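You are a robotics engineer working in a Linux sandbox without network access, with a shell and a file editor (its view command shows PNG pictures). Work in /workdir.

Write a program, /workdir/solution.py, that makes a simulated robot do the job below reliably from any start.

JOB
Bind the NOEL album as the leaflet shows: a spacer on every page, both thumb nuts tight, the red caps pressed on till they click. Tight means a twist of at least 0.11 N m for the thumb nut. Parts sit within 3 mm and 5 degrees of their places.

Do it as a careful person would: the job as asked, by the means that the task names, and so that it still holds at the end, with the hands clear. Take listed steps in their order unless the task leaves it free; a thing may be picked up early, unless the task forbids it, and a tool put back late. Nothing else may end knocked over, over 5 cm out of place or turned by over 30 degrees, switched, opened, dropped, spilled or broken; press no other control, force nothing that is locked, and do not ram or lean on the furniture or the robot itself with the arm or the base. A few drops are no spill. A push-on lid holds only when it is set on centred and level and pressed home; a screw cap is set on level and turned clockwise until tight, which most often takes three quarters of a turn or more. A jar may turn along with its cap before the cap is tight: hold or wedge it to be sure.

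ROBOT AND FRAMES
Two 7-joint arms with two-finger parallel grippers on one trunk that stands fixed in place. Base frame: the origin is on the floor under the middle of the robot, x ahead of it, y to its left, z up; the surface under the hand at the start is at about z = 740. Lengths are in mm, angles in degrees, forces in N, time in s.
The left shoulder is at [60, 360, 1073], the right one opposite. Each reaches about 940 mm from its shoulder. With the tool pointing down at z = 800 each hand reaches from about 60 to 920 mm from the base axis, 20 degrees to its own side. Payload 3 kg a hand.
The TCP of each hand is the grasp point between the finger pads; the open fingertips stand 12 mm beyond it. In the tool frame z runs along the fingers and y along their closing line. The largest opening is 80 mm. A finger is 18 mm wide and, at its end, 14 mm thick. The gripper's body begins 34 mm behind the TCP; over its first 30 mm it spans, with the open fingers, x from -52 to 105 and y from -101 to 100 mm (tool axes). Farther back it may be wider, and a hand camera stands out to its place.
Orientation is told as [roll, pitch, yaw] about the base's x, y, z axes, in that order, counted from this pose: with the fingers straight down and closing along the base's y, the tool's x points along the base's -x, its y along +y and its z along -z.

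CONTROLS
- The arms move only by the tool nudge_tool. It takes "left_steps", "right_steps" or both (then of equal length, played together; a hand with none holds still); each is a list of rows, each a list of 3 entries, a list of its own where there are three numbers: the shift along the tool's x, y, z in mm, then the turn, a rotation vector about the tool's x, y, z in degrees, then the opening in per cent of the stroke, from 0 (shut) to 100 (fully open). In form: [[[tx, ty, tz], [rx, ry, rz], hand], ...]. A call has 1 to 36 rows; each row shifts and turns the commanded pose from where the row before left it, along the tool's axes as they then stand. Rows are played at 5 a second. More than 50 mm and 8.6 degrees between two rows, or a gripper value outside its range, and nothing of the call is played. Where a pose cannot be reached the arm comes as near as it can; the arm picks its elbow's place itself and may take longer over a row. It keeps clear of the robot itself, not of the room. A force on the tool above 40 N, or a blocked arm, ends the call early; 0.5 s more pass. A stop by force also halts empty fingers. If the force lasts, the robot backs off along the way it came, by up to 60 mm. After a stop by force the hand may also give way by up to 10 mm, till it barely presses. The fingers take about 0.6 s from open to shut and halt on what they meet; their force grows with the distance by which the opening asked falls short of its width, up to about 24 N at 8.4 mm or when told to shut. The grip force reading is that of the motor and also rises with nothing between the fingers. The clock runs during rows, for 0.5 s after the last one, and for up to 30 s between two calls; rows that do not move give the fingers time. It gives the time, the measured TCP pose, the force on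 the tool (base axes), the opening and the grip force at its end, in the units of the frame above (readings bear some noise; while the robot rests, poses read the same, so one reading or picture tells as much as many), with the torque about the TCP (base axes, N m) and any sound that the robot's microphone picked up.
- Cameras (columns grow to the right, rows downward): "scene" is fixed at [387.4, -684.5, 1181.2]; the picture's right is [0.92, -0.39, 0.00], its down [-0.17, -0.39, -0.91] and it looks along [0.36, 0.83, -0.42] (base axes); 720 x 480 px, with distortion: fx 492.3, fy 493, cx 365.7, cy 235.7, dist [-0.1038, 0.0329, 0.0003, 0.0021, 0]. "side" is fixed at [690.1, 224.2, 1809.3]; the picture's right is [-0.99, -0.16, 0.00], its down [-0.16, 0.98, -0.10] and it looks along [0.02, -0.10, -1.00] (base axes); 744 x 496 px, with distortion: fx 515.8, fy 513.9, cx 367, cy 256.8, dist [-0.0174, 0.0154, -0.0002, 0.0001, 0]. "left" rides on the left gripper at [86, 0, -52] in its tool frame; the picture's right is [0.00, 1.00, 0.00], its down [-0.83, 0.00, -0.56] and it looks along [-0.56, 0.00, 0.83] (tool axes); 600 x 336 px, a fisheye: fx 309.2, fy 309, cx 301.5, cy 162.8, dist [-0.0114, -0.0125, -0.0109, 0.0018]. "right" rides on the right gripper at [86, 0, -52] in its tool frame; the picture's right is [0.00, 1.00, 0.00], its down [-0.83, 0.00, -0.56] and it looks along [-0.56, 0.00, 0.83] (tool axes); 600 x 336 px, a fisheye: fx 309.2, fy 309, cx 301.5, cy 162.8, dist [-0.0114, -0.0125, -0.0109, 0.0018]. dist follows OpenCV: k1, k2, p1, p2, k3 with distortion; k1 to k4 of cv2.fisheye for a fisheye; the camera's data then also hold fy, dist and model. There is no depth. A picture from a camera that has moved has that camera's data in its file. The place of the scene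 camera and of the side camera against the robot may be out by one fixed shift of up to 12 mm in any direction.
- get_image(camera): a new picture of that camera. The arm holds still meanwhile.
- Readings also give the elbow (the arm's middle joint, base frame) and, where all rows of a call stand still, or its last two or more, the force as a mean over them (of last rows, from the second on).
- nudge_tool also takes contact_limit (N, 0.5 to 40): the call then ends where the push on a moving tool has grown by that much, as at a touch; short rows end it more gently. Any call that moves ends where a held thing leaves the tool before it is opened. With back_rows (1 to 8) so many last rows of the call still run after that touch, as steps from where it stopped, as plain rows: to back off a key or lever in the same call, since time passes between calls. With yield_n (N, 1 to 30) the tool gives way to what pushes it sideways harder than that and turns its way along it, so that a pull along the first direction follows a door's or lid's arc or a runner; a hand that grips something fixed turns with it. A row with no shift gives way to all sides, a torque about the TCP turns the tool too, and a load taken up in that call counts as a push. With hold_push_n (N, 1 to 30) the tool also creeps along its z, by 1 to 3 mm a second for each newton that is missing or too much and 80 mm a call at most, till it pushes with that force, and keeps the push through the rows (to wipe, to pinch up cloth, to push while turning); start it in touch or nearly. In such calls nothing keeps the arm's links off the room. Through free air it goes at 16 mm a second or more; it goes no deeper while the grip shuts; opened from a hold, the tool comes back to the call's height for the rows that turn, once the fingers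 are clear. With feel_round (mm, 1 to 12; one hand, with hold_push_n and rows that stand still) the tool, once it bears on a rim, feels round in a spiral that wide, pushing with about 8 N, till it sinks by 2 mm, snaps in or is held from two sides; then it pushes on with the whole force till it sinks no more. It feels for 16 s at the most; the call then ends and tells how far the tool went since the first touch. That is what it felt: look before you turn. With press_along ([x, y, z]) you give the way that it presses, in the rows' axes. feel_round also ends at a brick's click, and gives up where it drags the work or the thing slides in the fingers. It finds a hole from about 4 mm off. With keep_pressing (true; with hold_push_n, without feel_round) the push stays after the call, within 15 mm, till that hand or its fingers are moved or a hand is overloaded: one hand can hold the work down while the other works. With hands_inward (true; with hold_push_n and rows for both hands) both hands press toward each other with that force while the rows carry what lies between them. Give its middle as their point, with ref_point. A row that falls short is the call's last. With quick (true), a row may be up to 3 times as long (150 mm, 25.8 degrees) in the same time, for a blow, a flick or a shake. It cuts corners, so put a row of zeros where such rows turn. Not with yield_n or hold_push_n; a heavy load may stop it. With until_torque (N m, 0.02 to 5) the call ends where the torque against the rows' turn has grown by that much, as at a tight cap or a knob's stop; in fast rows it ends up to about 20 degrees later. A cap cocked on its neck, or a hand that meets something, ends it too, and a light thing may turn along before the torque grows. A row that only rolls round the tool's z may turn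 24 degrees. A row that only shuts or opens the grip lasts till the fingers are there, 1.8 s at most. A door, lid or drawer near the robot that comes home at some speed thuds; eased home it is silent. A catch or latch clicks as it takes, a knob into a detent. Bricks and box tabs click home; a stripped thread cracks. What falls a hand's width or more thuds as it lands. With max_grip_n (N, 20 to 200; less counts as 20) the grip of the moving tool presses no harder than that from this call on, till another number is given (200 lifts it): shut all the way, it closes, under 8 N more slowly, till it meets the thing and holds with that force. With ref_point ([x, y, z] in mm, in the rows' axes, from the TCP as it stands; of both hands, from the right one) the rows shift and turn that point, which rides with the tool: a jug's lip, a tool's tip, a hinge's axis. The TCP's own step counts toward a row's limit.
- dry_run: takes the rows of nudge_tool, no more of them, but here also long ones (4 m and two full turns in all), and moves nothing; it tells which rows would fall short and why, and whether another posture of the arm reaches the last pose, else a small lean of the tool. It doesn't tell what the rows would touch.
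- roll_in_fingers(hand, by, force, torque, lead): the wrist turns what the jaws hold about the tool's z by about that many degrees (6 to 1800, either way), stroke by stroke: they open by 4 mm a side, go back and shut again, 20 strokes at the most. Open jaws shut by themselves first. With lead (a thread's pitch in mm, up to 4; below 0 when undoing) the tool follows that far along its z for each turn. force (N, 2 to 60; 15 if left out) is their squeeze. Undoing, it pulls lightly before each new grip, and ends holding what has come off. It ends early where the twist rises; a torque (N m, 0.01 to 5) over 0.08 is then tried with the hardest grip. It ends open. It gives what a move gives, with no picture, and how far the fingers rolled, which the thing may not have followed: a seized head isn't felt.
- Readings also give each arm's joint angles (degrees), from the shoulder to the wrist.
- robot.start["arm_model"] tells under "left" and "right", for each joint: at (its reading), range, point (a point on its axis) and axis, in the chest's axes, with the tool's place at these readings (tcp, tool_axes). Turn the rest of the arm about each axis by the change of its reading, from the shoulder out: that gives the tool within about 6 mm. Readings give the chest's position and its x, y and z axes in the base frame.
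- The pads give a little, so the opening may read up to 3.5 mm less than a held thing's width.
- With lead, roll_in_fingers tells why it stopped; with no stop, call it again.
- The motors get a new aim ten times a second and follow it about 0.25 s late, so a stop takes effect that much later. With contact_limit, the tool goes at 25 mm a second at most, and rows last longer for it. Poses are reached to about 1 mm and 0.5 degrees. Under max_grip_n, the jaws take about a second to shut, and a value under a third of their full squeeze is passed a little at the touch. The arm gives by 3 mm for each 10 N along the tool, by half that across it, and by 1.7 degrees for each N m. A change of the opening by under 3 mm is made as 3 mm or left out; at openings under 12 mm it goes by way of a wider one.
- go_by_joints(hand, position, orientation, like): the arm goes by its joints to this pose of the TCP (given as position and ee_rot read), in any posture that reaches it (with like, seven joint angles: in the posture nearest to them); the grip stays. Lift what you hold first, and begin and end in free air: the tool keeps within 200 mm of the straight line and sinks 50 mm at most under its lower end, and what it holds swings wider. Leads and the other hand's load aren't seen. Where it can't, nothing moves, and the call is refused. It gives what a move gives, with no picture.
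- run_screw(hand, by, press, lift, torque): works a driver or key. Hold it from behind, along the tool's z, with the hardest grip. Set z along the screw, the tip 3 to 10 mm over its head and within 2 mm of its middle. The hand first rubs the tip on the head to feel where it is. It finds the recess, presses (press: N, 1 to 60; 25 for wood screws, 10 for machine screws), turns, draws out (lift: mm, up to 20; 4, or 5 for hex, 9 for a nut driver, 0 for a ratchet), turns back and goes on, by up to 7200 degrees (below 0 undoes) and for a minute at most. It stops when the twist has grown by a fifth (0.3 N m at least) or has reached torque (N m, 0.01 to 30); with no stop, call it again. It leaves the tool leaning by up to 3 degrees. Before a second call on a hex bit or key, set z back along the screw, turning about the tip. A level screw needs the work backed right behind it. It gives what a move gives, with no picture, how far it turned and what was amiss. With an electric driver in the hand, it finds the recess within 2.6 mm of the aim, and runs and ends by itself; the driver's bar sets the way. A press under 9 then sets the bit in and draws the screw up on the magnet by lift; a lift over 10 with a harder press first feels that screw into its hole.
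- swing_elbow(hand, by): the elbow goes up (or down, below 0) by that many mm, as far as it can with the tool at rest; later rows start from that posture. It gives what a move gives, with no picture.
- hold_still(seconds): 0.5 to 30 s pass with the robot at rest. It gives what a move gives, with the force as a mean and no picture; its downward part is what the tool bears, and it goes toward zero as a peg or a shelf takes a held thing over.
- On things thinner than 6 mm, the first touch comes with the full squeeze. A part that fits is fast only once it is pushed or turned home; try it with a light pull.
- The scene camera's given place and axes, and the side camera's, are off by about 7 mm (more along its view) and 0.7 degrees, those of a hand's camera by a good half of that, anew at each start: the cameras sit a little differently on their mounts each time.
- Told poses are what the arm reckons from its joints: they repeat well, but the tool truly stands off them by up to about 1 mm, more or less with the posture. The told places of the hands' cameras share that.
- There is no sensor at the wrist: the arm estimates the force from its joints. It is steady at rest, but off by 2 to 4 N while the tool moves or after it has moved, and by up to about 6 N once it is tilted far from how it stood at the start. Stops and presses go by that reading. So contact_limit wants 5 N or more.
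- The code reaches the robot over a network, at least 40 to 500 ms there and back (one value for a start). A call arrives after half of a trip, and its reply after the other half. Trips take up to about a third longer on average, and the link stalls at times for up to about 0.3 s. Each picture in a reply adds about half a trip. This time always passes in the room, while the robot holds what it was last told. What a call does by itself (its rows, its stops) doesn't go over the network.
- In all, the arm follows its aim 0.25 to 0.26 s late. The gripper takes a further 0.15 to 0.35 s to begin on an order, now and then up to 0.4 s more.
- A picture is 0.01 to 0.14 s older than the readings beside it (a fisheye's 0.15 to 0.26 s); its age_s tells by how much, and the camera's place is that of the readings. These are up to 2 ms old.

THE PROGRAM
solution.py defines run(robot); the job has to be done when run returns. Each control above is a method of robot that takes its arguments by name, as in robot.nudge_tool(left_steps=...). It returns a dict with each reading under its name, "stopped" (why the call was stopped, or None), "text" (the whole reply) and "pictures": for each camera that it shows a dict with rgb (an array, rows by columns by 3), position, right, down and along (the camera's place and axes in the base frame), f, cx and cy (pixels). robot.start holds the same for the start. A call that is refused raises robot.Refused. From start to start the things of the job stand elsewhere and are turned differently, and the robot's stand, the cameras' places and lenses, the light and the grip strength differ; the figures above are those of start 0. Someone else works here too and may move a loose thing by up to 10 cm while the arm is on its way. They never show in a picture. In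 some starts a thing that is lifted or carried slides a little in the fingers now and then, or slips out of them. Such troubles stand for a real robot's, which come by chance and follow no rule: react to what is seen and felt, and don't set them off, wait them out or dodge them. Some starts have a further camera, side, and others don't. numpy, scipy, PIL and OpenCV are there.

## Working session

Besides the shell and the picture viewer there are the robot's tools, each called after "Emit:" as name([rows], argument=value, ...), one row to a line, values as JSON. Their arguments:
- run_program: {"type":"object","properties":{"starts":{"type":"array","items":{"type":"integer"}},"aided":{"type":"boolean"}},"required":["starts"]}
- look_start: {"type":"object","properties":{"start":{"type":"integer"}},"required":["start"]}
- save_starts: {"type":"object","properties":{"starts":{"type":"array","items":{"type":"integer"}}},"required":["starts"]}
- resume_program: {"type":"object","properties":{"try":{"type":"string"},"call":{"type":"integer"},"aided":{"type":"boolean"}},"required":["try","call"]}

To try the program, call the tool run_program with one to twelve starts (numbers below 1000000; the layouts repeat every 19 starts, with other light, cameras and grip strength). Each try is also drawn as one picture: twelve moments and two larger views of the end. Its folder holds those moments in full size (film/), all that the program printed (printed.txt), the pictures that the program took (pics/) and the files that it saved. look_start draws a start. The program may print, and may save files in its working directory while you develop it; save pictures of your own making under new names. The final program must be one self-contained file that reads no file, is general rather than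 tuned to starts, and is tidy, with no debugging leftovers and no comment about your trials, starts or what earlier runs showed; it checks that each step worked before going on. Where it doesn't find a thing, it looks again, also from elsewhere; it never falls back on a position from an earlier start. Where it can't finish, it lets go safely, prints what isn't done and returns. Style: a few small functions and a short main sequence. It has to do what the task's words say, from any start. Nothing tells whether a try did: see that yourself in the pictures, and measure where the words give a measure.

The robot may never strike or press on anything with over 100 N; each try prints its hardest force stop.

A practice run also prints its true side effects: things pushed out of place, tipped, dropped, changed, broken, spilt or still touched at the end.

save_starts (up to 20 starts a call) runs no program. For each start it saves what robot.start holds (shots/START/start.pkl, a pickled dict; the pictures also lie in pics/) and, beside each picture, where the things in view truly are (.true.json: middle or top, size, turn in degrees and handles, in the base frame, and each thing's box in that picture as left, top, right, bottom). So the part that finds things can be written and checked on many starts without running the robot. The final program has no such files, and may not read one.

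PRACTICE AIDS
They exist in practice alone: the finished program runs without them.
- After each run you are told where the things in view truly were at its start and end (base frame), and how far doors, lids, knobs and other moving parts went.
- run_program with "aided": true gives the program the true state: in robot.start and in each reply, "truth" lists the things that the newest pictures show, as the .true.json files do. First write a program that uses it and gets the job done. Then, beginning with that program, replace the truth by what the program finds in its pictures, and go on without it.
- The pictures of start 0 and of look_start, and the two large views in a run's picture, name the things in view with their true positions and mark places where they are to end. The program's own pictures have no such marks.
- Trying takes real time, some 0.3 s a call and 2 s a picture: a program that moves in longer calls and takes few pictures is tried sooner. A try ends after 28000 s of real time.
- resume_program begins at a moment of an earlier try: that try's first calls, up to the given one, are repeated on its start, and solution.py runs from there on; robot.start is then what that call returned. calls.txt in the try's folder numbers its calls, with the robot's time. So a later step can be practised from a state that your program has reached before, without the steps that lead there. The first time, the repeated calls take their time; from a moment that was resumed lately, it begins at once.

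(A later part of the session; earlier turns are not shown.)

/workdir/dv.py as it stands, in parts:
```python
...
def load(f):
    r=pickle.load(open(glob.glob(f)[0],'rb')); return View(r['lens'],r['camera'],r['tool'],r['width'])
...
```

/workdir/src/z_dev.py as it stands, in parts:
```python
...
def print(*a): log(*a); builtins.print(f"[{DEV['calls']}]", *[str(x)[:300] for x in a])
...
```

View /workdir/runs/043_start139/film.png

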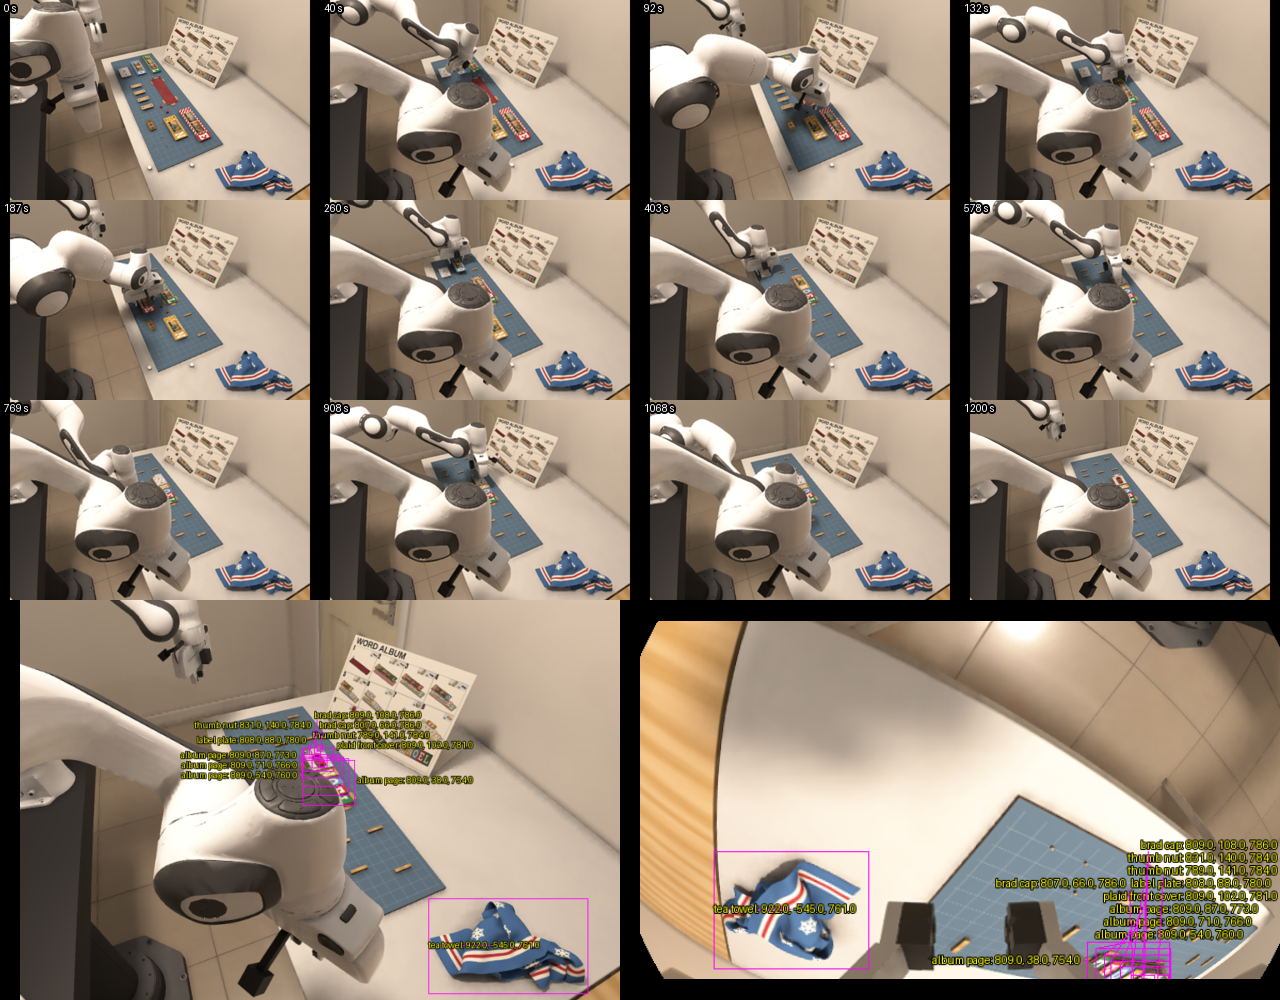

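```bash
cd /workdir && ls runs/043_start139/pics | grep png | tail -30 | tr '\n' ' '; echo; wc -l runs/043_start139/calls.txt; tail -5 runs/043_start139/calls.txt | cut -c1-300; cat src/f_job.py
```

```text
505_left.png 513_left.png 516_left.png 525_left.png 528_left.png 535_left.png 538_left.png 544_left.png 547_left.png 554_left.png 558_left.png 570_left.png 582_left.png 589_left.png 591_left.png 596_left.png 599_left.png 603_left.png 606_left.png 609_right.png 613_right.png 616_right.png 623_left.png 627_left.png 630_left.png 645_left.png 647_left.png 651_left.png 654_left.png 667_left.png 
613 runs/043_start139/calls.txt
609 1192.2 s nudge_tool
610 1192.3 s get_image
611 1193.6 s nudge_tool
612 1196.3 s nudge_tool
613 1200.4 s nudge_tool


# ------------------------------------------------------------------ the job

class Job:
    def __init__(self, robot):
        self.robot = robot
        self.hands = [Hand(robot, "left"), Hand(robot, "right")]
        self.hand = self.binder = self.bench = self.load = self.held = None
        self.level = 0.0

    @property
    def girth(self):
        """How wide the load is between the fingers."""
        return span(self.load, inv(self.held))

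    def use(self, hand):
        """Let one hand work, with the other out of its way."""
        for other in self.hands:
            if other is not hand:
                other.park()
        self.hand, hand.parked = hand, False
        return hand

    def go(self, goal):
        """Travel to a tool pose, high enough to clear everything on the way, also if a flat load droops."""
        hand, points = self.hand, underside(0, 80)
        if isinstance(self.load, Flat):
            rim = carry(self.held, outline(self.load.ends, self.load.half, 0.1, -self.load.thick)[:, :3])
            points = np.vstack([points, rim + np.abs(rim[:, :1]) * [0, 0, 0.15]])
        ground, need = self.bench.ground([self.load], 9), BOARD_TOP + 24 + FINGER
        for pose in hand.path(hand.pose, goal, 12):
            there = carry(pose, points)
            need = max(need, pose[2, 3] + (ground(there) - there[:, 2]).max() + 10)
        hand.travel(goal, need)

    def touch(self, tool, above):
        """Lower the shut fingers from above toward a pose until they meet something. Gives how far over the pose that is."""
        self.hand.opening = 0
        self.go(shift(z=above) @ tool)
        self.hand.feel(shift(z=-5) @ tool, 5, pace=2)
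        return (self.hand.pose - tool)[2, 3]

    def look_from(self, pose, opening):
        """Take a picture from a tool pose, or from as much higher as the open fingers need."""
        self.hand.opening = opening
        self.go(shift(z=max(0, 4 - gap(self.bench.ground(), pose, opening - SPARE))) @ pose)
        return self.hand.look()

    # ---- finding things

    def overview(self, hand, along, across=-20):
        """A picture of the board from above."""
        spot = carry(self.bench.board.pose, [along, across, 255])
        self.use(hand).travel(frame(spot, 180) @ spin(y=25) @ DOWN, 900)
        return hand.look()

    def survey(self):
        """Calibrate both cameras and find all parts."""
        bench = self.bench = Bench(find_board([hand.look() for hand in self.hands]))
        views = []
        for hand in self.hands[::-1]:
            yaw = calibrate(self.use(hand), bench.board.pose @ shift(-150 * hand.side, -35))
            bench.board.pose = frame(bench.board.pose[:3, 3], yaw)
            views += [self.overview(hand, -along * hand.side) for along in (340, 110)]
        doubt = (9, 9, 0.2, 0.05, 0.05, 0.5)
        rough, _ = fit(views[1], edges_of(bench.board), frame(find_board(views)[:3, 3], yaw), (21, 21, 0, 0, 0, 0), doubt)
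        bench.move_board(refine(views, edges_of(bench.board), rough, doubt)[0])
        for hand, view in zip(self.hands, views[2::-2]):
            hand.squint = inv(refine([view], edges_of(bench.board), bench.board.pose, doubt)[0]) @ bench.board.pose
        bench.find_flats(views, bench.flats, [yaw % 180])
        bench.note_rests()
        for part in bench.flats:
            self.locate(part)
        self.find_posts()
        for knob in bench.knobs:
            self.find_knob(knob, views, 0.6, [])

    def follow_board(self):
        """The board is loose: see where it has slid to."""
        board = self.bench.board
        view = self.overview(self.hand, -340 * self.hand.side)
        for reach, turn, enough in ((15, 2, 0.85), (70, 5, 0.5)):
            pose, agreed = fit(view, edges_of(board), board.pose, (reach, reach, 0, 0, 0, turn), (9, 9, 0.2, 0.05, 0.05, 1))
            if agreed > enough:
                return self.bench.move_board(pose @ self.hand.squint)

    def nearest(self, point):
        """The hands, the one that reaches a point more easily first."""
        return sorted(self.hands, key=lambda hand: -hand.slack(shift(*point) @ DOWN))

    def close_up(self, part, point):
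        """A picture from close by of a point where a part may be."""
        hand = self.use(self.nearest(point)[0])
        return self.look_from(vantage(hand, self.bench.ground([part]), point, 56, hand.heading(point) - 20 * hand.side), 60)

    def find_knob(self, knob, views, least, barren):
        """Look closely where pictures from above suggest a nut or cap. Places without it are noted as barren."""
        for likelihood, point in self.bench.knob_spots(views, knob)[:8]:
            if knob.pose is None and likelihood > least and all(norm(point - other) > 10 for other in barren):
                knob.pose = measure_knob(self.close_up(knob, point), knob, frame(point), self.bench)
                barren.append(point)

    def find_flat(self, part, views):
        """Look closely where pictures from above show a flat part."""
        self.bench.find_flats(views, [part] + [other for other in self.bench.flats if other.pose is None])
        if part.pose is not None and part is not self.bench.back:
            above = min(views, key=lambda view: norm(view.eye(part.pose @ shift(part.middle))))
            part.pose = measure_flat(self.close_up(part, part.centre), part, part.pose, self.bench, [above])

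    def locate(self, part, near=None):
        """Search for a part whose place is not known: first near a point, then all over."""
        bench, barren = self.bench, []
        rounds = [(0.56, (300, 80, -80, -300), -20), (0.48, (400, 220, 20, -160, -340), -90),
                  (0.3, (360, 130, -130, -340), 30)]
        if near is not None:
            along = np.clip(carry(inv(bench.board.pose), near)[0], -380, 380)
            rounds.insert(0, (0.6, (along - 35, along + 35), -40))
        for least, alongs, across in rounds:
            if part.pose is not None:
                return
            views = []
            for along in alongs:
                side = np.sign(carry(bench.board.pose, [along, 0, 0])[1] + 120 * self.hand.side)
                views.append(self.overview(self.hands[int(side < 0)], along, across))
            if isinstance(part, Flat):
                self.find_flat(part, views)
            else:
                self.find_knob(part, views, least, barren)
        if part.pose is None:
            raise Trouble(f"the {part.name} was not found")

    def find_posts(self):
        """Measure the back cover from close by; the hand that reaches its posts best will bind."""
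        back = self.bench.back
        ends = [back.pose, back.pose @ shift(2 * back.middle) @ spin(z=180)]
        for end in sorted(ends, key=lambda pose: -pose[:3, 0] @ self.bench.board.pose[:3, 0]):
            goal = end @ shift(50, 0, 65) @ DOWN
            self.binder = self.use(max(self.hands, key=lambda hand: hand.slack(goal)))
            self.binder.travel(self.binder.leaning(goal), 840)
            view = self.binder.look()
            pose, agreed = fit(view, edges_of(back), end, (15, 6, 0, 0, 0, 1.5), (5, 5, 2, 0.3, 0.3, 2))
            if min(agreed, refine([view], lambda eye: post_edges(eye, 2), pose, [0.3] * 6)[1]) > 0.4:
                back.pose = levelled(pose)
                self.bench.jig = inv(self.bench.board.pose) @ back.pose
                return
        raise Trouble("the posts were not found")

    def inspect(self, part, grip):
        """Look at a loose part from just above a grip. Tells whether it lies about as was thought."""
        hand, before, ground = self.hand, part.pose, self.bench.ground([part])
        if isinstance(part, Knob) and part.tilt == 90:
            view = self.look_from(vantage(hand, ground, part.centre, 38, yaw_of(before @ spin(y=-90))), 45)
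        else:
            opening = span(part, grip) + SPARE if isinstance(part, Flat) else 45
            view = self.look_from(hand.leaning(shift(z=30) @ before @ grip), opening)
        part.pose = (measure_flat if isinstance(part, Flat) else measure_knob)(view, part, before, self.bench)
        if part.pose is None:
            self.locate(part, before[:3, 3])
            return False
        if part is self.bench.cover:
            part.pattern = tints(view, part, part.pose)
        change = six_of(inv(before) @ part.pose)
        return norm(change[:3]) < 7 and norm(change[3:]) < 8 and serves(hand, ground, part, part.pose, grip, 1)

    # ---- moving things

    def pick(self, part, grip):
        hand, bench, goal, width = self.hand, self.bench, part.pose @ grip, span(part, grip)
        hand.opening = width + SPARE
        if norm(six_of(inv(hand.pose) @ goal)[3:]) > 20:
            self.go(shift(z=30) @ goal)
        hand.move(shift(z=15) @ goal, pace=15, rest=1)
        bare = isinstance(part, Flat) and gap(lambda points: BOARD_TOP, goal, width) < 2.2
        touched = hand.feel(shift(z=-3) @ goal, 5, pace=2) if bare else hand.feel(goal)
        if not touched:
            shallow = isinstance(part, Flat) and carry(grip, [0, 0, FINGER])[2] > -3
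            hand.settle([0, 0, 0], goal[:3, 3], 0.25 if shallow else 0.7)
        if hand.pose[2, 3] > goal[2, 3] + 1.5:
            bench.note_bump(hand.pose, hand.width)
            raise Trouble(f"the fingers met something beside the {part.name}")
        if touched:
            hand.lift(0.5)
        hand.grip(0)
        if not hand.holds(width):
            raise Trouble(f"the fingers missed the {part.name}")
        self.load, self.held, part.fallen, bench.bumps = part, inv(hand.pose) @ part.pose, False, []
        if isinstance(part, Knob):
            self.check_load(hand.look(), least=0.25)
        if not hand.draw(22):
            if hand.holds(width):
                self.release()
            raise Trouble(f"the {part.name} did not come up with the fingers")
        if isinstance(part, Flat):
            self.check_load(hand.look())

    def check_load(self, view, play=3, least=0.4):
        """Measure how the part sits in the fingers."""
        hand, part = self.hand, self.load
        if not hand.holds(self.girth):
            raise Trouble(f"the {part.name} is not in the fingers")
        pose, agreed = measure_held(view, part, self.held, play)
        if agreed < least:
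            raise Trouble(f"the {part.name} sits badly in the fingers")
        self.held = inv(hand.pose) @ pose

    def release(self, rise=30):
        self.hand.grip(self.girth + SPARE - 2)
        self.load = None
        self.hand.lift(rise)

    def put(self, pose, stand):
        """Set the load down in a pose, from which it comes to stand in another."""
        hand = self.hand
        self.go(hand.leaning(shift(z=14) @ pose @ inv(self.held)))
        with contextlib.suppress(Trouble):
            self.check_load(hand.look())
        hand.feel(shift(z=0.4) @ hand.leaning(pose @ inv(self.held)), 6)
        self.load.pose = stand
        self.release()

    def relay(self, part, finals):
        """Bring a part to a better place, if there is a way to. It stays if it is not where it was thought."""
        plan = relay_plan(self.bench, self.nearest(part.centre), self.binder, part, finals)
        if plan:
            hand, grip, release, stand = plan
            self.use(hand)
            if self.inspect(part, grip):
                self.pick(part, grip)
                self.put(release, stand)
        return plan is not None

    def drag(self, part):
        """Slide a part that cannot be gripped where it lies into the open, if there is a way to."""
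        plan = drag_plan(self.bench, self.nearest(part.centre), part)
        if plan:
            hand, tool, way = plan
            self.use(hand)
            self.touch(tool, 12)
            hand.play(hand.path(hand.pose, shift(*way) @ hand.pose, 1.5 if tilt_of(part.pose) > 8 else 3), hold_push_n=7)
            hand.lift(25)
            part.pose, part.fallen = None, True
            self.follow_board()
            self.locate(part, tool[:3, 3] + way)
        return plan is not None

    def make_room(self, part, drag_first):
        """Move a nut or cap that is in the way of a part; else slide the part, or move a flat part beside it."""
        bench = self.bench
        if bench.bumps:
            return bench.bumps.clear()
        busy, beside = bench.busy([]), zone([part], 22)
        loose = sorted(bench.known(bench.rests + bench.bound), key=lambda other: norm(other.centre - part.centre))
        knobs = [knob for knob in loose
                 if knob in bench.knobs and (busy(knob.centre) or norm(knob.centre - part.centre) < 45)]
        flats = [flat for flat in loose if flat not in bench.knobs + [part] and beside(footprint(flat)[0]).any()]
        movers = knobs + ([part] + flats if drag_first else flats + [part])
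        if not any(self.relay(mover, []) or (i >= len(knobs) and self.drag(mover)) for i, mover in enumerate(movers)):
            bench.forget(part.centre)
            part.pose = None
            raise Trouble(f"there is no way to take the {part.name}")

    def fetch(self, part, seat):
        """Get a part into the binding hand, held so that it can go to its seat."""
        finals = final_grips(self.binder, part, seat)
        for tries in range(10):
            self.locate(part)
            if isinstance(part, Flat) and part.middle == 0 and part.pose[:3, 0] @ seat[:3, 0] < -0.3:
                part.pose = part.pose @ spin(z=180)
            grip = first_serving(self.binder, self.bench.ground([part]), part, part.pose, finals)
            if grip is not None:
                self.use(self.binder)
                if self.inspect(part, grip):
                    return self.pick(part, grip)
            elif not self.relay(part, finals):
                self.make_room(part, drag_first=tries % 3 < 2)
        raise Trouble(f"the {part.name} could not be fetched")

    # ---- mishaps

    def let_go(self):
        """Put back what the hand still holds and get it clear. Gives the part that it has lost, if any."""
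        hand, part = self.hand, self.load
        if part and hand.holds(self.girth):
            hand.grip(0)
        if part and hand.holds(self.girth) and hand.draw(30):
            return self.put(part.pose, part.pose)
        if part:
            self.load, part.pose, part.fallen = None, None, True
        hand.grip(max(hand.opening, hand.width + 10))
        hand.draw(30)
        return part

    def recover(self):
        spot = self.hand.pose[:3, 3]
        lost = self.let_go()
        self.follow_board()
        if lost:
            self.locate(lost, spot)

    def attempt(self, action, *args):
        """Carry out a step, again if it goes wrong. Tells whether it was done."""
        for tries in range(10):
            try:
                if tries:
                    self.recover()
                action(*args)
                return True
            except Exception as trouble:  # also a refused call, or a picture in which nothing can be measured
                print("Mishap:", trouble)
        return False

    def stand_clear(self):
            self.let_go()
            self.hand.park()

    # ---- binding

    def aim(self, pose, lowest):
        """The tool pose that holds the load in a pose, leant enough to go on down to the lowest one."""
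        tool = self.hand.leaning(lowest @ inv(self.held), lowest[:3, 3])
        return self.hand.leaning(shift(*pose[:3, 3] - lowest[:3, 3]) @ tool, pose[:3, 3])

    def follow_album(self, view, base):
        """The album has play in its jig: see where the posts or the front cover now are."""
        bench = self.bench
        view = view.without((part.pose, part.extent) for part in bench.bound if part in [bench.label, *bench.knobs])
        if self.load:
            view.hide(self.hand.pose @ self.held, *self.load.extent)
        for reach, for_cover, for_posts in ((5, 0.35, 0.45), (14, 0.22, 0.36)):
            if base is bench.cover:
                pose, agreed = trace(view, base, base.pose, reach + 1)
            else:
                posts = functools.partial(post_edges, bottom=self.level + 1)
                pose, agreed = fit(view, posts, base.pose, (reach, reach, 0, 0, 0, 0), (4, 4, 0.7, 0.05, 0.05, 0.4))
            if agreed > (for_cover if base is bench.cover else for_posts):
                return bench.move_album(levelled(pose) @ inv(base.pose))
        raise Trouble("the album is not where it was")

    def sight(self, base, seat, pose):
        """Hold the load in a pose beside its pins and see where both are. The poses are in the base's frame."""
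        self.go(self.aim(base.pose @ pose, base.pose @ seat))
        view = self.hand.look()
        self.check_load(view)
        self.follow_album(view, base)

    def approach(self, base, seat, over, depth):
        """Bring the load just over its pins, and lower it until it meets something or is that deep on them."""
        hand, goal = self.hand, self.aim(base.pose @ shift(z=2.5) @ over, base.pose @ seat)
        hand.move(goal, pace=12, rest=2)
        hand.settle(self.held[:3, 3], (goal @ self.held)[:3, 3])
        hand.feel(shift(z=-2.5 - depth) @ hand.pose, *((6, 2) if isinstance(self.load, Flat) else (5, 1.5)))

    def thread(self, part, base, seat, tips, aside):
        """Lower a flat part over two pins of the base. The seat and the pins' tips are in the base's frame."""
        hand, over = self.hand, shift(z=tips + part.thick - seat[2, 3]) @ seat
        for nudge in ((0, 0), (0, 0), (0.9, 0), (-0.9, 0), (0, 0.9), (0, -0.9)):
            self.sight(base, seat, shift(*aside) @ over)
            self.approach(base, seat, shift(*nudge) @ over, 4)
            self.check_load(hand.look(), play=0)
            if (inv(base.pose @ over) @ hand.pose @ self.held)[2, 3] < -2.2:
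                break
            hand.lift(10)
        else:
            raise Trouble(f"the {part.name} did not go onto its pins")
        self.lower(part, base.pose @ shift(*nudge) @ seat)
        if base is self.bench.back:  # drawn taut on both posts, it cannot turn along with the first nut
            hand.move(shift(*1.4 * PLAY * base.pose[:3, 0]) @ hand.pose, rest=2)
        self.release(35)
        self.check_seat(part)

    def lower(self, part, seat):
        """Slide the flat part in the fingers down its pins, from a little aside if it catches."""
        hand, goal = self.hand, self.aim(seat, seat)
        goal = shift(z=max(0.6, 1.0 - gap(self.bench.ground([part], 0.5), goal, self.girth))) @ goal
        for aside in ((0, 0), (0.8, 0), (-0.8, 0), (0, 0.8), (0, -0.8)):
            if hand.pose[2, 3] < goal[2, 3] + 1.5:
                break
            if any(aside):
                hand.move(shift(*(goal - hand.pose)[:2, 3] + aside, 2) @ hand.pose)
            hand.feel(shift(*aside) @ goal, 10, pace=5, rest=0)
        part.pose = seat

    def check_seat(self, part):
        """See that a flat part has come down into its seat, or else press it down and feel. Then it is part of the album."""
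        hand, bench = self.hand, self.bench
        pose, agreed = measure_seated(hand.look(), part)
        if agreed < 0.35 or pose[2, 3] > part.pose[2, 3] + 3:
            height = self.touch(fingertips(hand, bench.ground(), part.pose[:3, 3]), POST + 8 - self.level)
            hand.lift(40)
            if not -0.6 * part.thick < height < 2.5:
                part.pose, part.fallen = pose, True
                raise Trouble(f"the {part.name} does not lie in its seat")
        elif part is bench.cover:
            part.pose = levelled(pose)
        bench.bound.append(part)

    def stack(self, part):
        """Put a page, a spacer or the front cover on the posts."""
        back, seat = self.bench.back, shift(z=self.level + part.thick)
        self.fetch(part, back.pose @ seat)
        self.thread(part, back, seat, POST, (24, 0, 6))
        self.level += part.thick

    def square(self):
        """Even up the pages, which have play on the posts: close the fingers on the lower and then the upper ones."""
        bench, back = self.bench, self.bench.back
        bench.move_album(frame(back.pose[:3, 3], yaw_of(bench.board.pose @ bench.jig)) @ inv(back.pose))
        grips = squaring_grips(bench, self.hands)
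        if not grips:
            raise Trouble("no hand reaches round the album")
        hand, tool = grips[0]
        self.use(hand).opening = 80
        self.go(shift(z=36) @ tool)
        if not hand.feel(shift(z=4) @ tool, 6, rest=0):
            hand.feel(shift(z=-3) @ tool, 5, pace=2)
        if hand.pose[2, 3] > tool[2, 3] + 1.5:
            raise Trouble("the fingers met something beside the album")
        for rise in (0.5, 13):
            hand.lift(rise)
            hand.grip(0)
            if rise < 1 and not hand.holds(2 * back.half):
                raise Trouble("the pages are not even")
            hand.grip(80)
        hand.lift(40)

    def label(self):
        """Put the label on the front cover's brads."""
        label, cover = self.bench.label, self.bench.cover
        seat = shift(np.mean(BRADS), 0, label.thick)
        self.fetch(label, cover.pose @ seat)
        self.thread(label, cover, seat, BRAD, (30, 0, 25))

    def line_up(self, knob, seat, tip):
        """Hold a nut or cap beside its pin and check both. Gives its pose on the pin's tip, in the front cover's frame."""
        held, over = self.held, shift(z=tip - seat[2, 3]) @ seat
        self.sight(self.bench.cover, seat, shift(*-22 * (seat @ inv(held))[:2, 0], 12) @ over)
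        if (self.held - held)[0, 3] > 0.9:  # to the camera, sliding down looks like a shift along the tool's x
            raise Trouble(f"the {knob.name} slid in the fingers")
        return over

    def leave(self, knob):
        """Let go of a nut or cap that is now part of the album."""
        knob.pose, self.load = levelled(self.hand.pose @ self.held), None
        self.bench.bound.append(knob)
        self.hand.grip(knob.width + SPARE - 2)

    def unbind(self, knob):
        self.bench.bound.remove(knob)
        knob.fallen, knob.clicked = True, False
        raise Trouble(f"the {knob.name} is not on its pin")

    def gauge(self, knob, spot, views=()):
        """Look at a nut or cap on the pin at a spot of the front cover. Gives how high it stands over its seat."""
        bench, hand = self.bench, self.use(self.binder)
        if norm((hand.pose - knob.pose)[:3, 3]) > 50:
            hand.opening = 30
            self.go(hand.leaning(bench.cover.pose @ frame(spot) @ shift(z=45) @ DOWN))
        views = [*views, hand.look()]
        self.follow_album(views[-1], bench.cover)
        seat = bench.cover.pose @ frame(spot)
        pose = measure_pinned(views, knob, seat)
        knob.pose = knob.pose if pose is None else pose
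        return knob.pose[2, 3] - seat[2, 3]

    def start_nut(self, nut, spot):
        """Set a thumb nut on the post at a spot of the front cover and give it its first turn."""
        hand, cover = self.binder, self.bench.cover
        axis = screwing_axis(hand, cover.pose @ frame(spot))
        self.fetch(nut, axis)
        angle, start = longest_stroke(hand, axis, inv(self.held))
        seat = inv(cover.pose) @ start
        over = self.line_up(nut, seat, STUD)
        try:
            self.approach(cover, seat, over, 5.5)
            hand.screw(cover.pose @ seat, angle)
        finally:  # it may have caught the thread, and would take the album along
            self.leave(nut)

    def regrip(self, nut, spot):
        """Take a nut that is on its post anew. Gives its height, its axis and the angle that the hand can turn."""
        hand, cover = self.binder, self.bench.cover
        axis = screwing_axis(hand, cover.pose @ frame(spot))
        grips = [knob_grip(4 - pitch / 7, pitch) for pitch in (0, -4, -8, -12, -16)]
        angle, start, grip = max(((*longest_stroke(hand, axis, grip), grip) for grip in grips), key=lambda plan: plan[0])
        behind = hand.look()
        hand.move(shift(*(nut.pose - start)[:3, 3]) @ start @ grip, pace=10, rest=2)
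        height = self.gauge(nut, spot, [behind])
        start = shift(*(nut.pose - start)[:3, 3] - [0, 0, min(height, 0)]) @ start
        hand.settle([0, 0, 0], (start @ grip)[:3, 3])
        hand.grip(0)
        if not hand.holds(nut.width):
            self.unbind(nut)
        return height, start, angle

    def screw(self, nut, spot):
        """Screw a thumb nut down until two more turns hardly lower it and the hand feels more twist than is asked."""
        hand, turned, heights = self.binder, 0, {}
        if nut not in self.bench.bound:
            self.start_nut(nut, spot)
        else:
            self.gauge(nut, spot)
        while turned < 5500:
            heights[turned], axis, angle = self.regrip(nut, spot)
            earlier = [height for then, height in heights.items() if then <= turned - 700]
            down = heights[turned] < 1.6 and earlier and earlier[-1] < heights[turned] + 0.7
            stalled = hand.screw(axis, angle, **({"until_torque": 0.16} if down else {}))
            hand.grip(nut.width + SPARE - 2)
            nut.pose = shift(z=-np.clip(heights[turned], 0, LEAD * angle / 360)) @ nut.pose
            if down and stalled:
                hand.lift(30)
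                return self.follow_board()
            turned += max(angle, 60)
        raise Trouble("the thumb nut does not get tight")

    def start_cap(self, cap, spot):
        """Set a cap on the brad at a spot of the front cover and press it with the fingers that hold it."""
        hand, cover = self.binder, self.bench.cover
        self.fetch(cap, cover.pose @ frame(spot))
        seats = [cover.pose @ frame(spot, yaw) for yaw in range(0, 360, 10)]
        seat = inv(cover.pose) @ easiest_seat(hand, self.bench.ground([cap]), cap.width, seats, inv(self.held))
        self.approach(cover, seat, self.line_up(cap, seat, BRAD), 5.5)
        cap.clicked = hand.push(28)
        if not cap.clicked and (inv(cover.pose) @ hand.pose @ self.held)[2, 3] > BRAD - 0.3:
            raise Trouble("the cap did not go onto its brad")
        self.leave(cap)
        hand.lift(20)

    def centre(self, cap, seat):
        """Close the fingers round a cap from two sides, which brings it right over its brad."""
        hand, grip = self.hand, knob_grip(4.5, 0)
        for turn in (0, 90):
            hand.grip(cap.width + SPARE + 2)
            sides = [seat @ spin(z=turn + flip) for flip in (0, 180)]
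            side = easiest_seat(hand, self.bench.ground([cap]), cap.width, sides, grip)
            tool = hand.leaning(side @ grip, seat[:3, 3])
            self.go(shift(z=14) @ tool)
            if not hand.feel(tool):
                hand.grip(0)
            if not hand.holds(cap.width):
                self.unbind(cap)
        hand.grip(cap.width + SPARE)
        hand.lift(14)

    def tap(self, cap, seat):
        """Press on the top of a cap with the fingers shut."""
        hand, loose = self.hand, seat @ shift(z=2.5)
        self.touch(fingertips(hand, self.bench.ground(), carry(loose, [0, 0, cap.height])), 5)
        cap.clicked |= hand.push(30)
        cap.pose = seat if cap.clicked else loose
        hand.lift(12)
        hand.grip(30)

    def press(self, cap, spot):
        """Press a cap onto the brad at a spot of the front cover until it clicks."""
        if cap not in self.bench.bound:
            self.start_cap(cap, spot)
        for taps in range(4):
            if self.gauge(cap, spot) < (1.8 if cap.clicked else 0.9) and (cap.clicked or taps > 1):
                return
            self.centre(cap, self.bench.cover.pose @ frame(spot))
            self.tap(cap, self.bench.cover.pose @ frame(spot))
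        raise Trouble("the cap does not click home")


def run(robot):
    job = Job(robot)
    surveyed, bench = job.attempt(job.survey), job.bench
    spacers = sorted(bench.spacers, key=lambda spacer: -job.binder.side * spacer.centre[1]) if surveyed else bench.spacers
    steps = [(part.name, job.stack, part) for part in [*itertools.chain(*zip(bench.pages, spacers)), bench.cover]]
    steps += [(nut.name, job.screw, nut, (-PLAY, y, 0)) for nut, y in zip(bench.nuts, (-PITCH, PITCH))]
    steps += [("evening up the pages", job.square), ("label", job.label)]
    steps += [(cap.name, job.press, cap, (x, 0, bench.label.thick)) for cap, x in zip(bench.caps, BRADS)]
    while surveyed and steps and job.attempt(*steps[0][1:]):
        steps.pop(0)
    job.stand_clear()
    print("Not done: " + ", ".join(name for name, *_ in steps) if steps else "The album is bound.")
```

```bash
cd /workdir && python3 - <<'E'
from PIL import Image
import glob
def last(s,n=3):
    f=sorted(glob.glob(f'runs/043_start{s}/pics/*.png'))
    return f[-n:]
ims=[Image.open(f).convert('RGB') for f in last(139,3)+last(145,3)]
W,H=600,336
o=Image.new('RGB',(W*3,H*2))
for i,im in enumerate(ims): o.paste(im.resize((W,H)),((i%3)*W,(i//3)*H))
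o.save('v.png')
E
ls runs/043_start139/pics | grep png | tr '\n' ' ' | sed 's/.png//g; s/_left/L/g; s/_right/R/g'
```

```text
000L 000R 000_scene 000_side 001L 002R 006R 007R 009R 012R 014R 017R 019R 022R 026L 027L 030L 032L 035L 037L 040L 042L 045L 049R 052R 055R 057R 062L 068L 071L 079L 087L 090L 096L 098L 102L 107L 111R 117R 119R 127L 132L 135L 138L 144L 146L 151L 154L 160L 166L 168L 174L 176L 183L 189L 191L 197L 199L 205L 211L 214R 220R 222R 229L 234L 236L 239L 247L 249L 254L 257L 260L 265L 267L 275L 277L 284L 289L 293R 297R 300R 307L 311L 314L 321L 324L 330L 334L 339L 342L 349L 352L 362L 365L 374L 378L 384L 387L 397L 400L 408L 412L 418L 421L 431L 434R 438R 441R 447L 452L 455L 461L 463L 470L 473L 479L 482L 490L 493L 502L 505L 513L 516L 525L 528L 535L 538L 544L 547L 554L 558L 570L 582L 589L 591L 596L 599L 603L 606L 609R 613R 616R 623L 627L 630L 645L 647L 651L 654L 667L 
```

View /workdir/v.png

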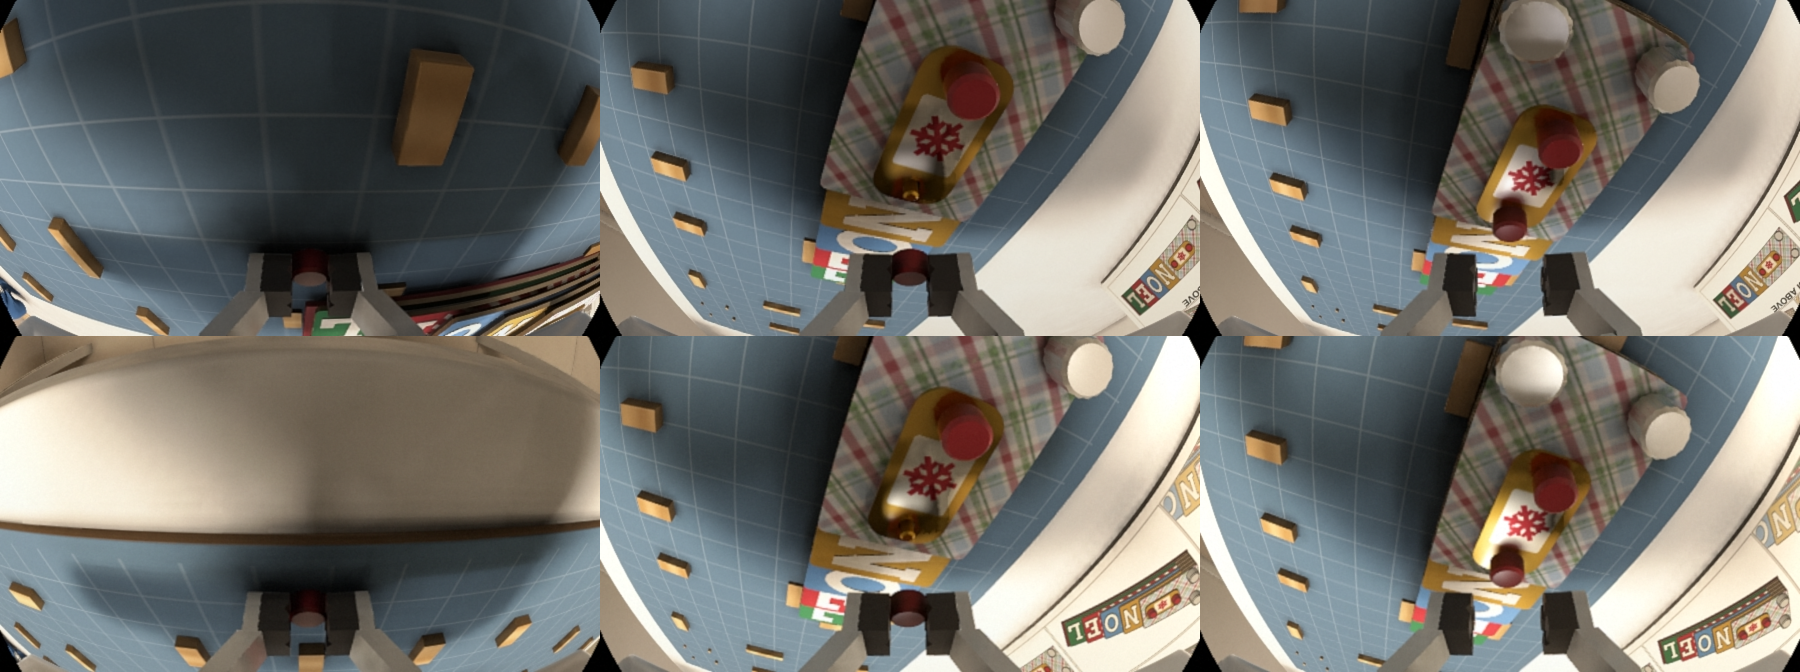

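```bash
cd /workdir && python3 - <<'E'
from PIL import Image
import glob
names=['645_left','647_left','651_left','582_left','589_left','570_left']
W,H=600,336
o=Image.new('RGB',(W*3,H*2))
for i,n in enumerate(names): o.paste(Image.open(f'runs/043_start139/pics/{n}.png').convert('RGB'),((i%3)*W,(i//3)*H))
o.save('v.png')
im=Image.open('runs/043_start139/pics/651_left.png').convert('RGB').crop((280,220,600,336)).resize((1600,580),Image.LANCZOS)
im=im.point(lambda v:int(255*(v/255)**0.6)); im.save('v2.png')
E
```

```text
(no output)
```

View /workdir/v.png

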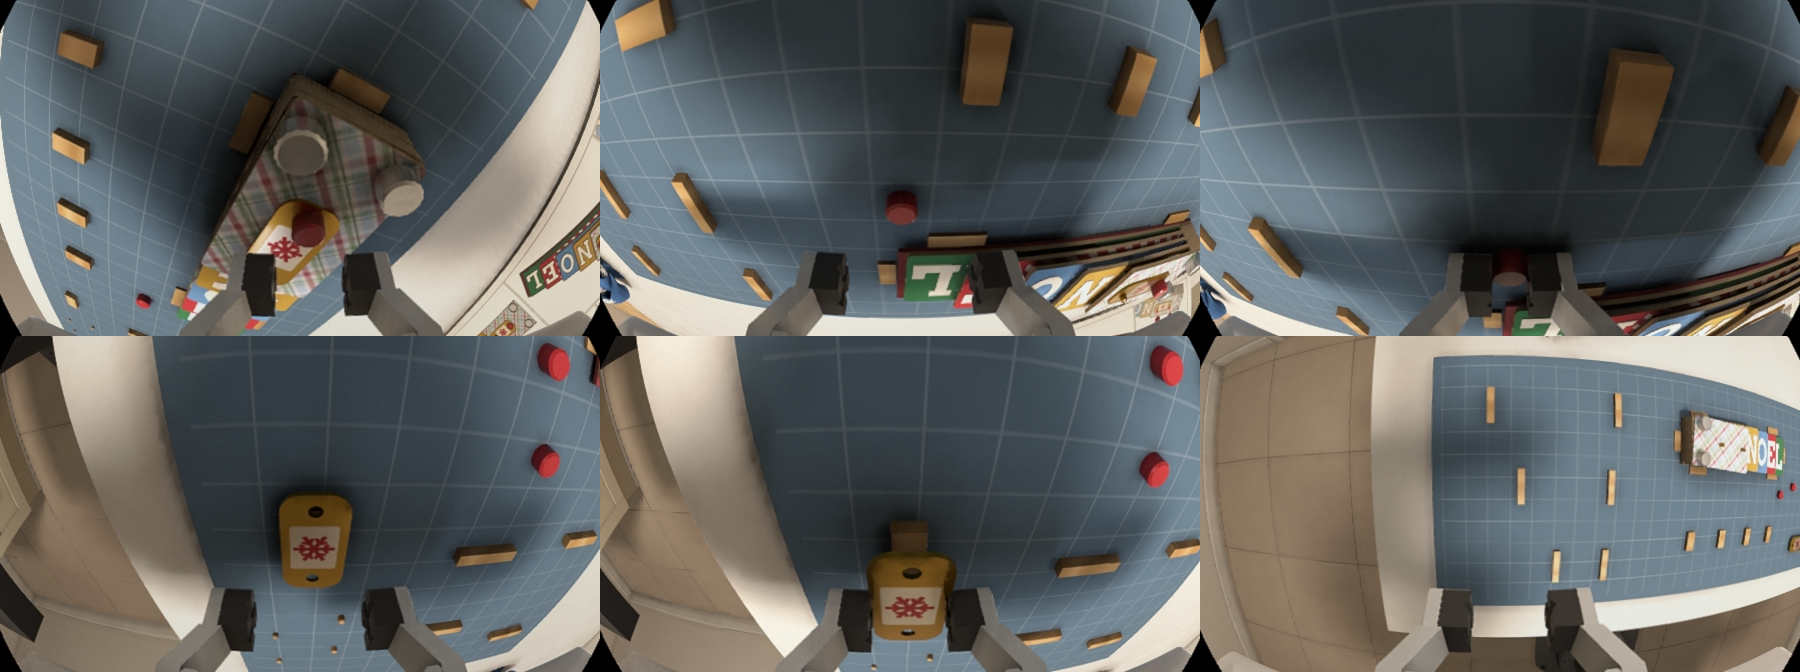

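View /workdir/v2.png

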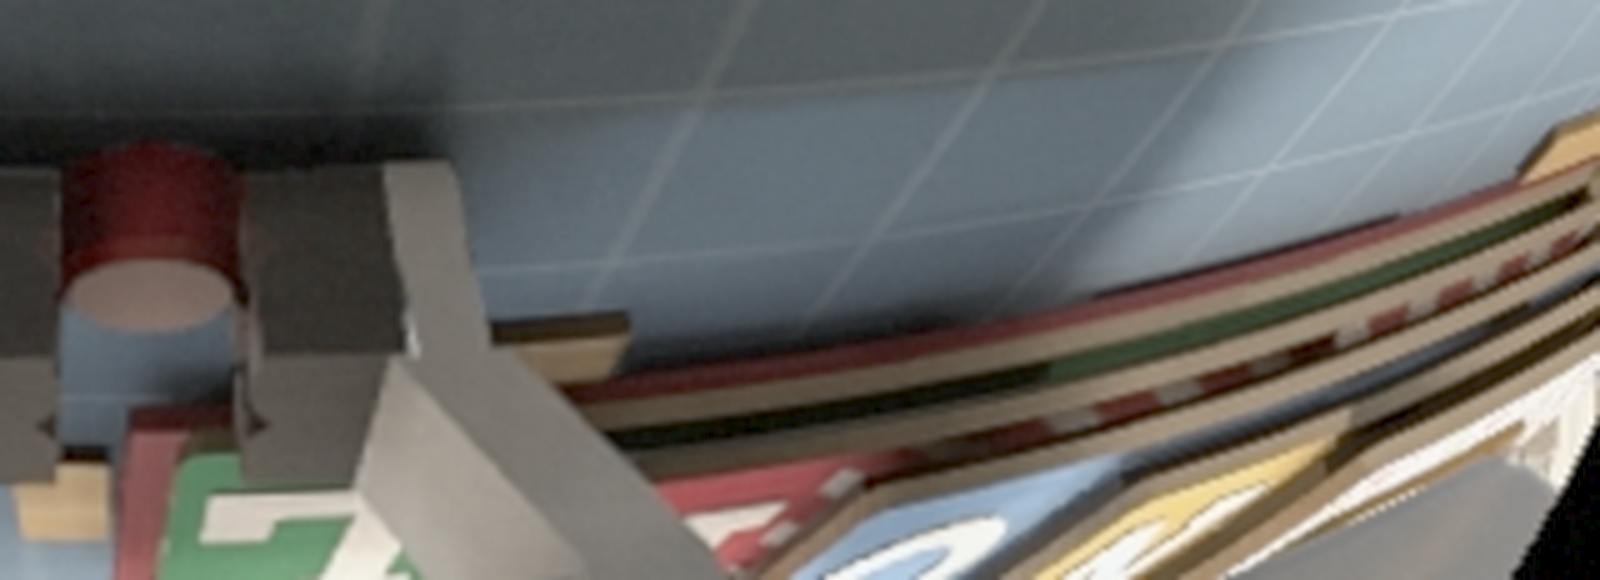

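```bash
cd /workdir && cp solution.py final_043.py && cp -r src src_bak_044 && ls src && ls shots/0/pics | head && python3 -c "
import json;d=json.load(open('shots/0/pics/000_scene.true.json'));print(str(d)[:900])"; grep -n "PLAY\b" src/a_geom.py src/d_bench.py | head -5; grep -n "def squaring_grips" -A22 src/e_plan.py; cat states.py | head -40
```

```text
a_geom.py
b_vision.py
base0.py
c_hand.py
d_bench.py
d_measure.py
e1.py
e2.py
e3.py
e4.py
e5.py
e6.py
e_plan.py
f_job.py
x1.py
x10.py
x11.py
x2.py
x3.py
x4.py
x5.py
x6.py
x7.py
x8.py
x9.py
y_states.py
z_dev.py
000_left.json
000_left.png
000_left.true.json
000_right.json
000_right.png
000_right.true.json
000_scene.json
000_scene.png
000_scene.true.json
000_side.json
{'time_s': 0.0, 'things': [{'name': 'album page', 'centre': [840.0, 420.0, 756.0], 'size': [228.0, 60.0, 6.0], 'yaw': -90.0, 'tilt': 0, 'foot_top_z': [753.0, 759.0], 'box': [335, 178, 391, 210]}, {'name': 'spacer strip', 'centre': [680.0, 225.0, 755.0], 'size': [24.0, 60.0, 4.0], 'yaw': -90.0, 'tilt': 0, 'foot_top_z': [753.0, 757.0], 'box': [311, 227, 342, 237]}, {'name': 'album page', 'centre': [840.0, -140.0, 756.0], 'size': [196.0, 60.0, 6.0], 'yaw': -90.0, 'tilt': 0, 'foot_top_z': [753.0, 759.0], 'box': [450, 270, 557, 342]}, {'name': 'spacer strip', 'centre': [680.0, 165.0, 755.0], 'size': [24.0, 60.0, 4.0], 'yaw': -90.0, 'tilt': 0, 'foot_top_z': [753.0, 757.0], 'box': [321, 237, 353, 249]}, {'name': 'album page', 'centre': [750.0, 405.0, 756.0], 'size': [164.0, 60.0, 6.0], 'yaw': -90.0, 'tilt': 0, 'foot_top_z': [753.0, 759.0], 'box': [308, 188, 353, 214]}, {'name': 'spacer strip', 
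src/a_geom.py:90:PLAY = 1.0            # how far a hole can lie off its post
250:def squaring_grips(bench, hands):
251-    """Hands and their poses round the album's sides with the fingertips on the board, best those beside the front cover."""
252-    grips, ground = [], bench.ground(margin=2.5)
253-    album = frame((*bench.back.pose[:2, 3], BOARD_TOP + 1), yaw_of(bench.back.pose))
254-    choices = itertools.product(hands, range(50, 160, 5), range(-30, 31, 3), (0, 180), (0, 1, 4))
255-    for hand, x, pitch, flip, lean in choices:
256-        tips = album @ shift(x, 0, 9 * abs(np.sin(np.radians(pitch))))
257-        tool = hand.leaning(tips @ spin(y=pitch) @ spin(z=flip) @ shift(z=FINGER) @ DOWN, tips[:3, 3], lean)
258-        if hand.can(tool, 1) and gap(ground, shift(z=lean) @ tool, 70) > 0:
259-            cost = abs(pitch) + abs(x - 65) / 5 + 30 * (x > 80) + 20 * lean + flip / 1000
260-            grips.append((cost, (hand, shift(z=lean) @ tool)))
261-    return handiest(grips)
# states.py run_dir:call ...  -> src/y_states.py
exec(open('/workdir/t1.py').read())
import zlib,base64
out=[]
for a in sys.argv[1:]:
    run,call=a.split(':'); path=f'runs/{run}/state_{call}.pkl'; st=pickle.load(open(path,'rb'))
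    t=[float(l.split()[1]) for l in open(f'runs/{run}/calls.txt') if l.split()[0]==call][0]
    for c,d in st[0].values():
        if c=='Flat' and d['name']=='front cover' and d.get('pattern') is None:
            R=[pickle.load(open(f,'rb')) for f in sorted(glob.glob(f'runs/{run}/[0-9]*.pkl'))]
            i=[k for k,r in enumerate(R) if r['load']=='front cover']
            if i:
                r=R[i[0]-1]; v=vw(r); P,_=fit(v,edges_of(cover),dict(r['poses'])['front cover'],(6,6,0,0,0,3),(5,5,2,.5,.5,3)); d['pattern']=tints(v,cover,P)
    out.append((path,st,t))
open('src/y_states.py','w').write('STATES=%r\n'%base64.b64encode(zlib.compress(pickle.dumps(out))))
```

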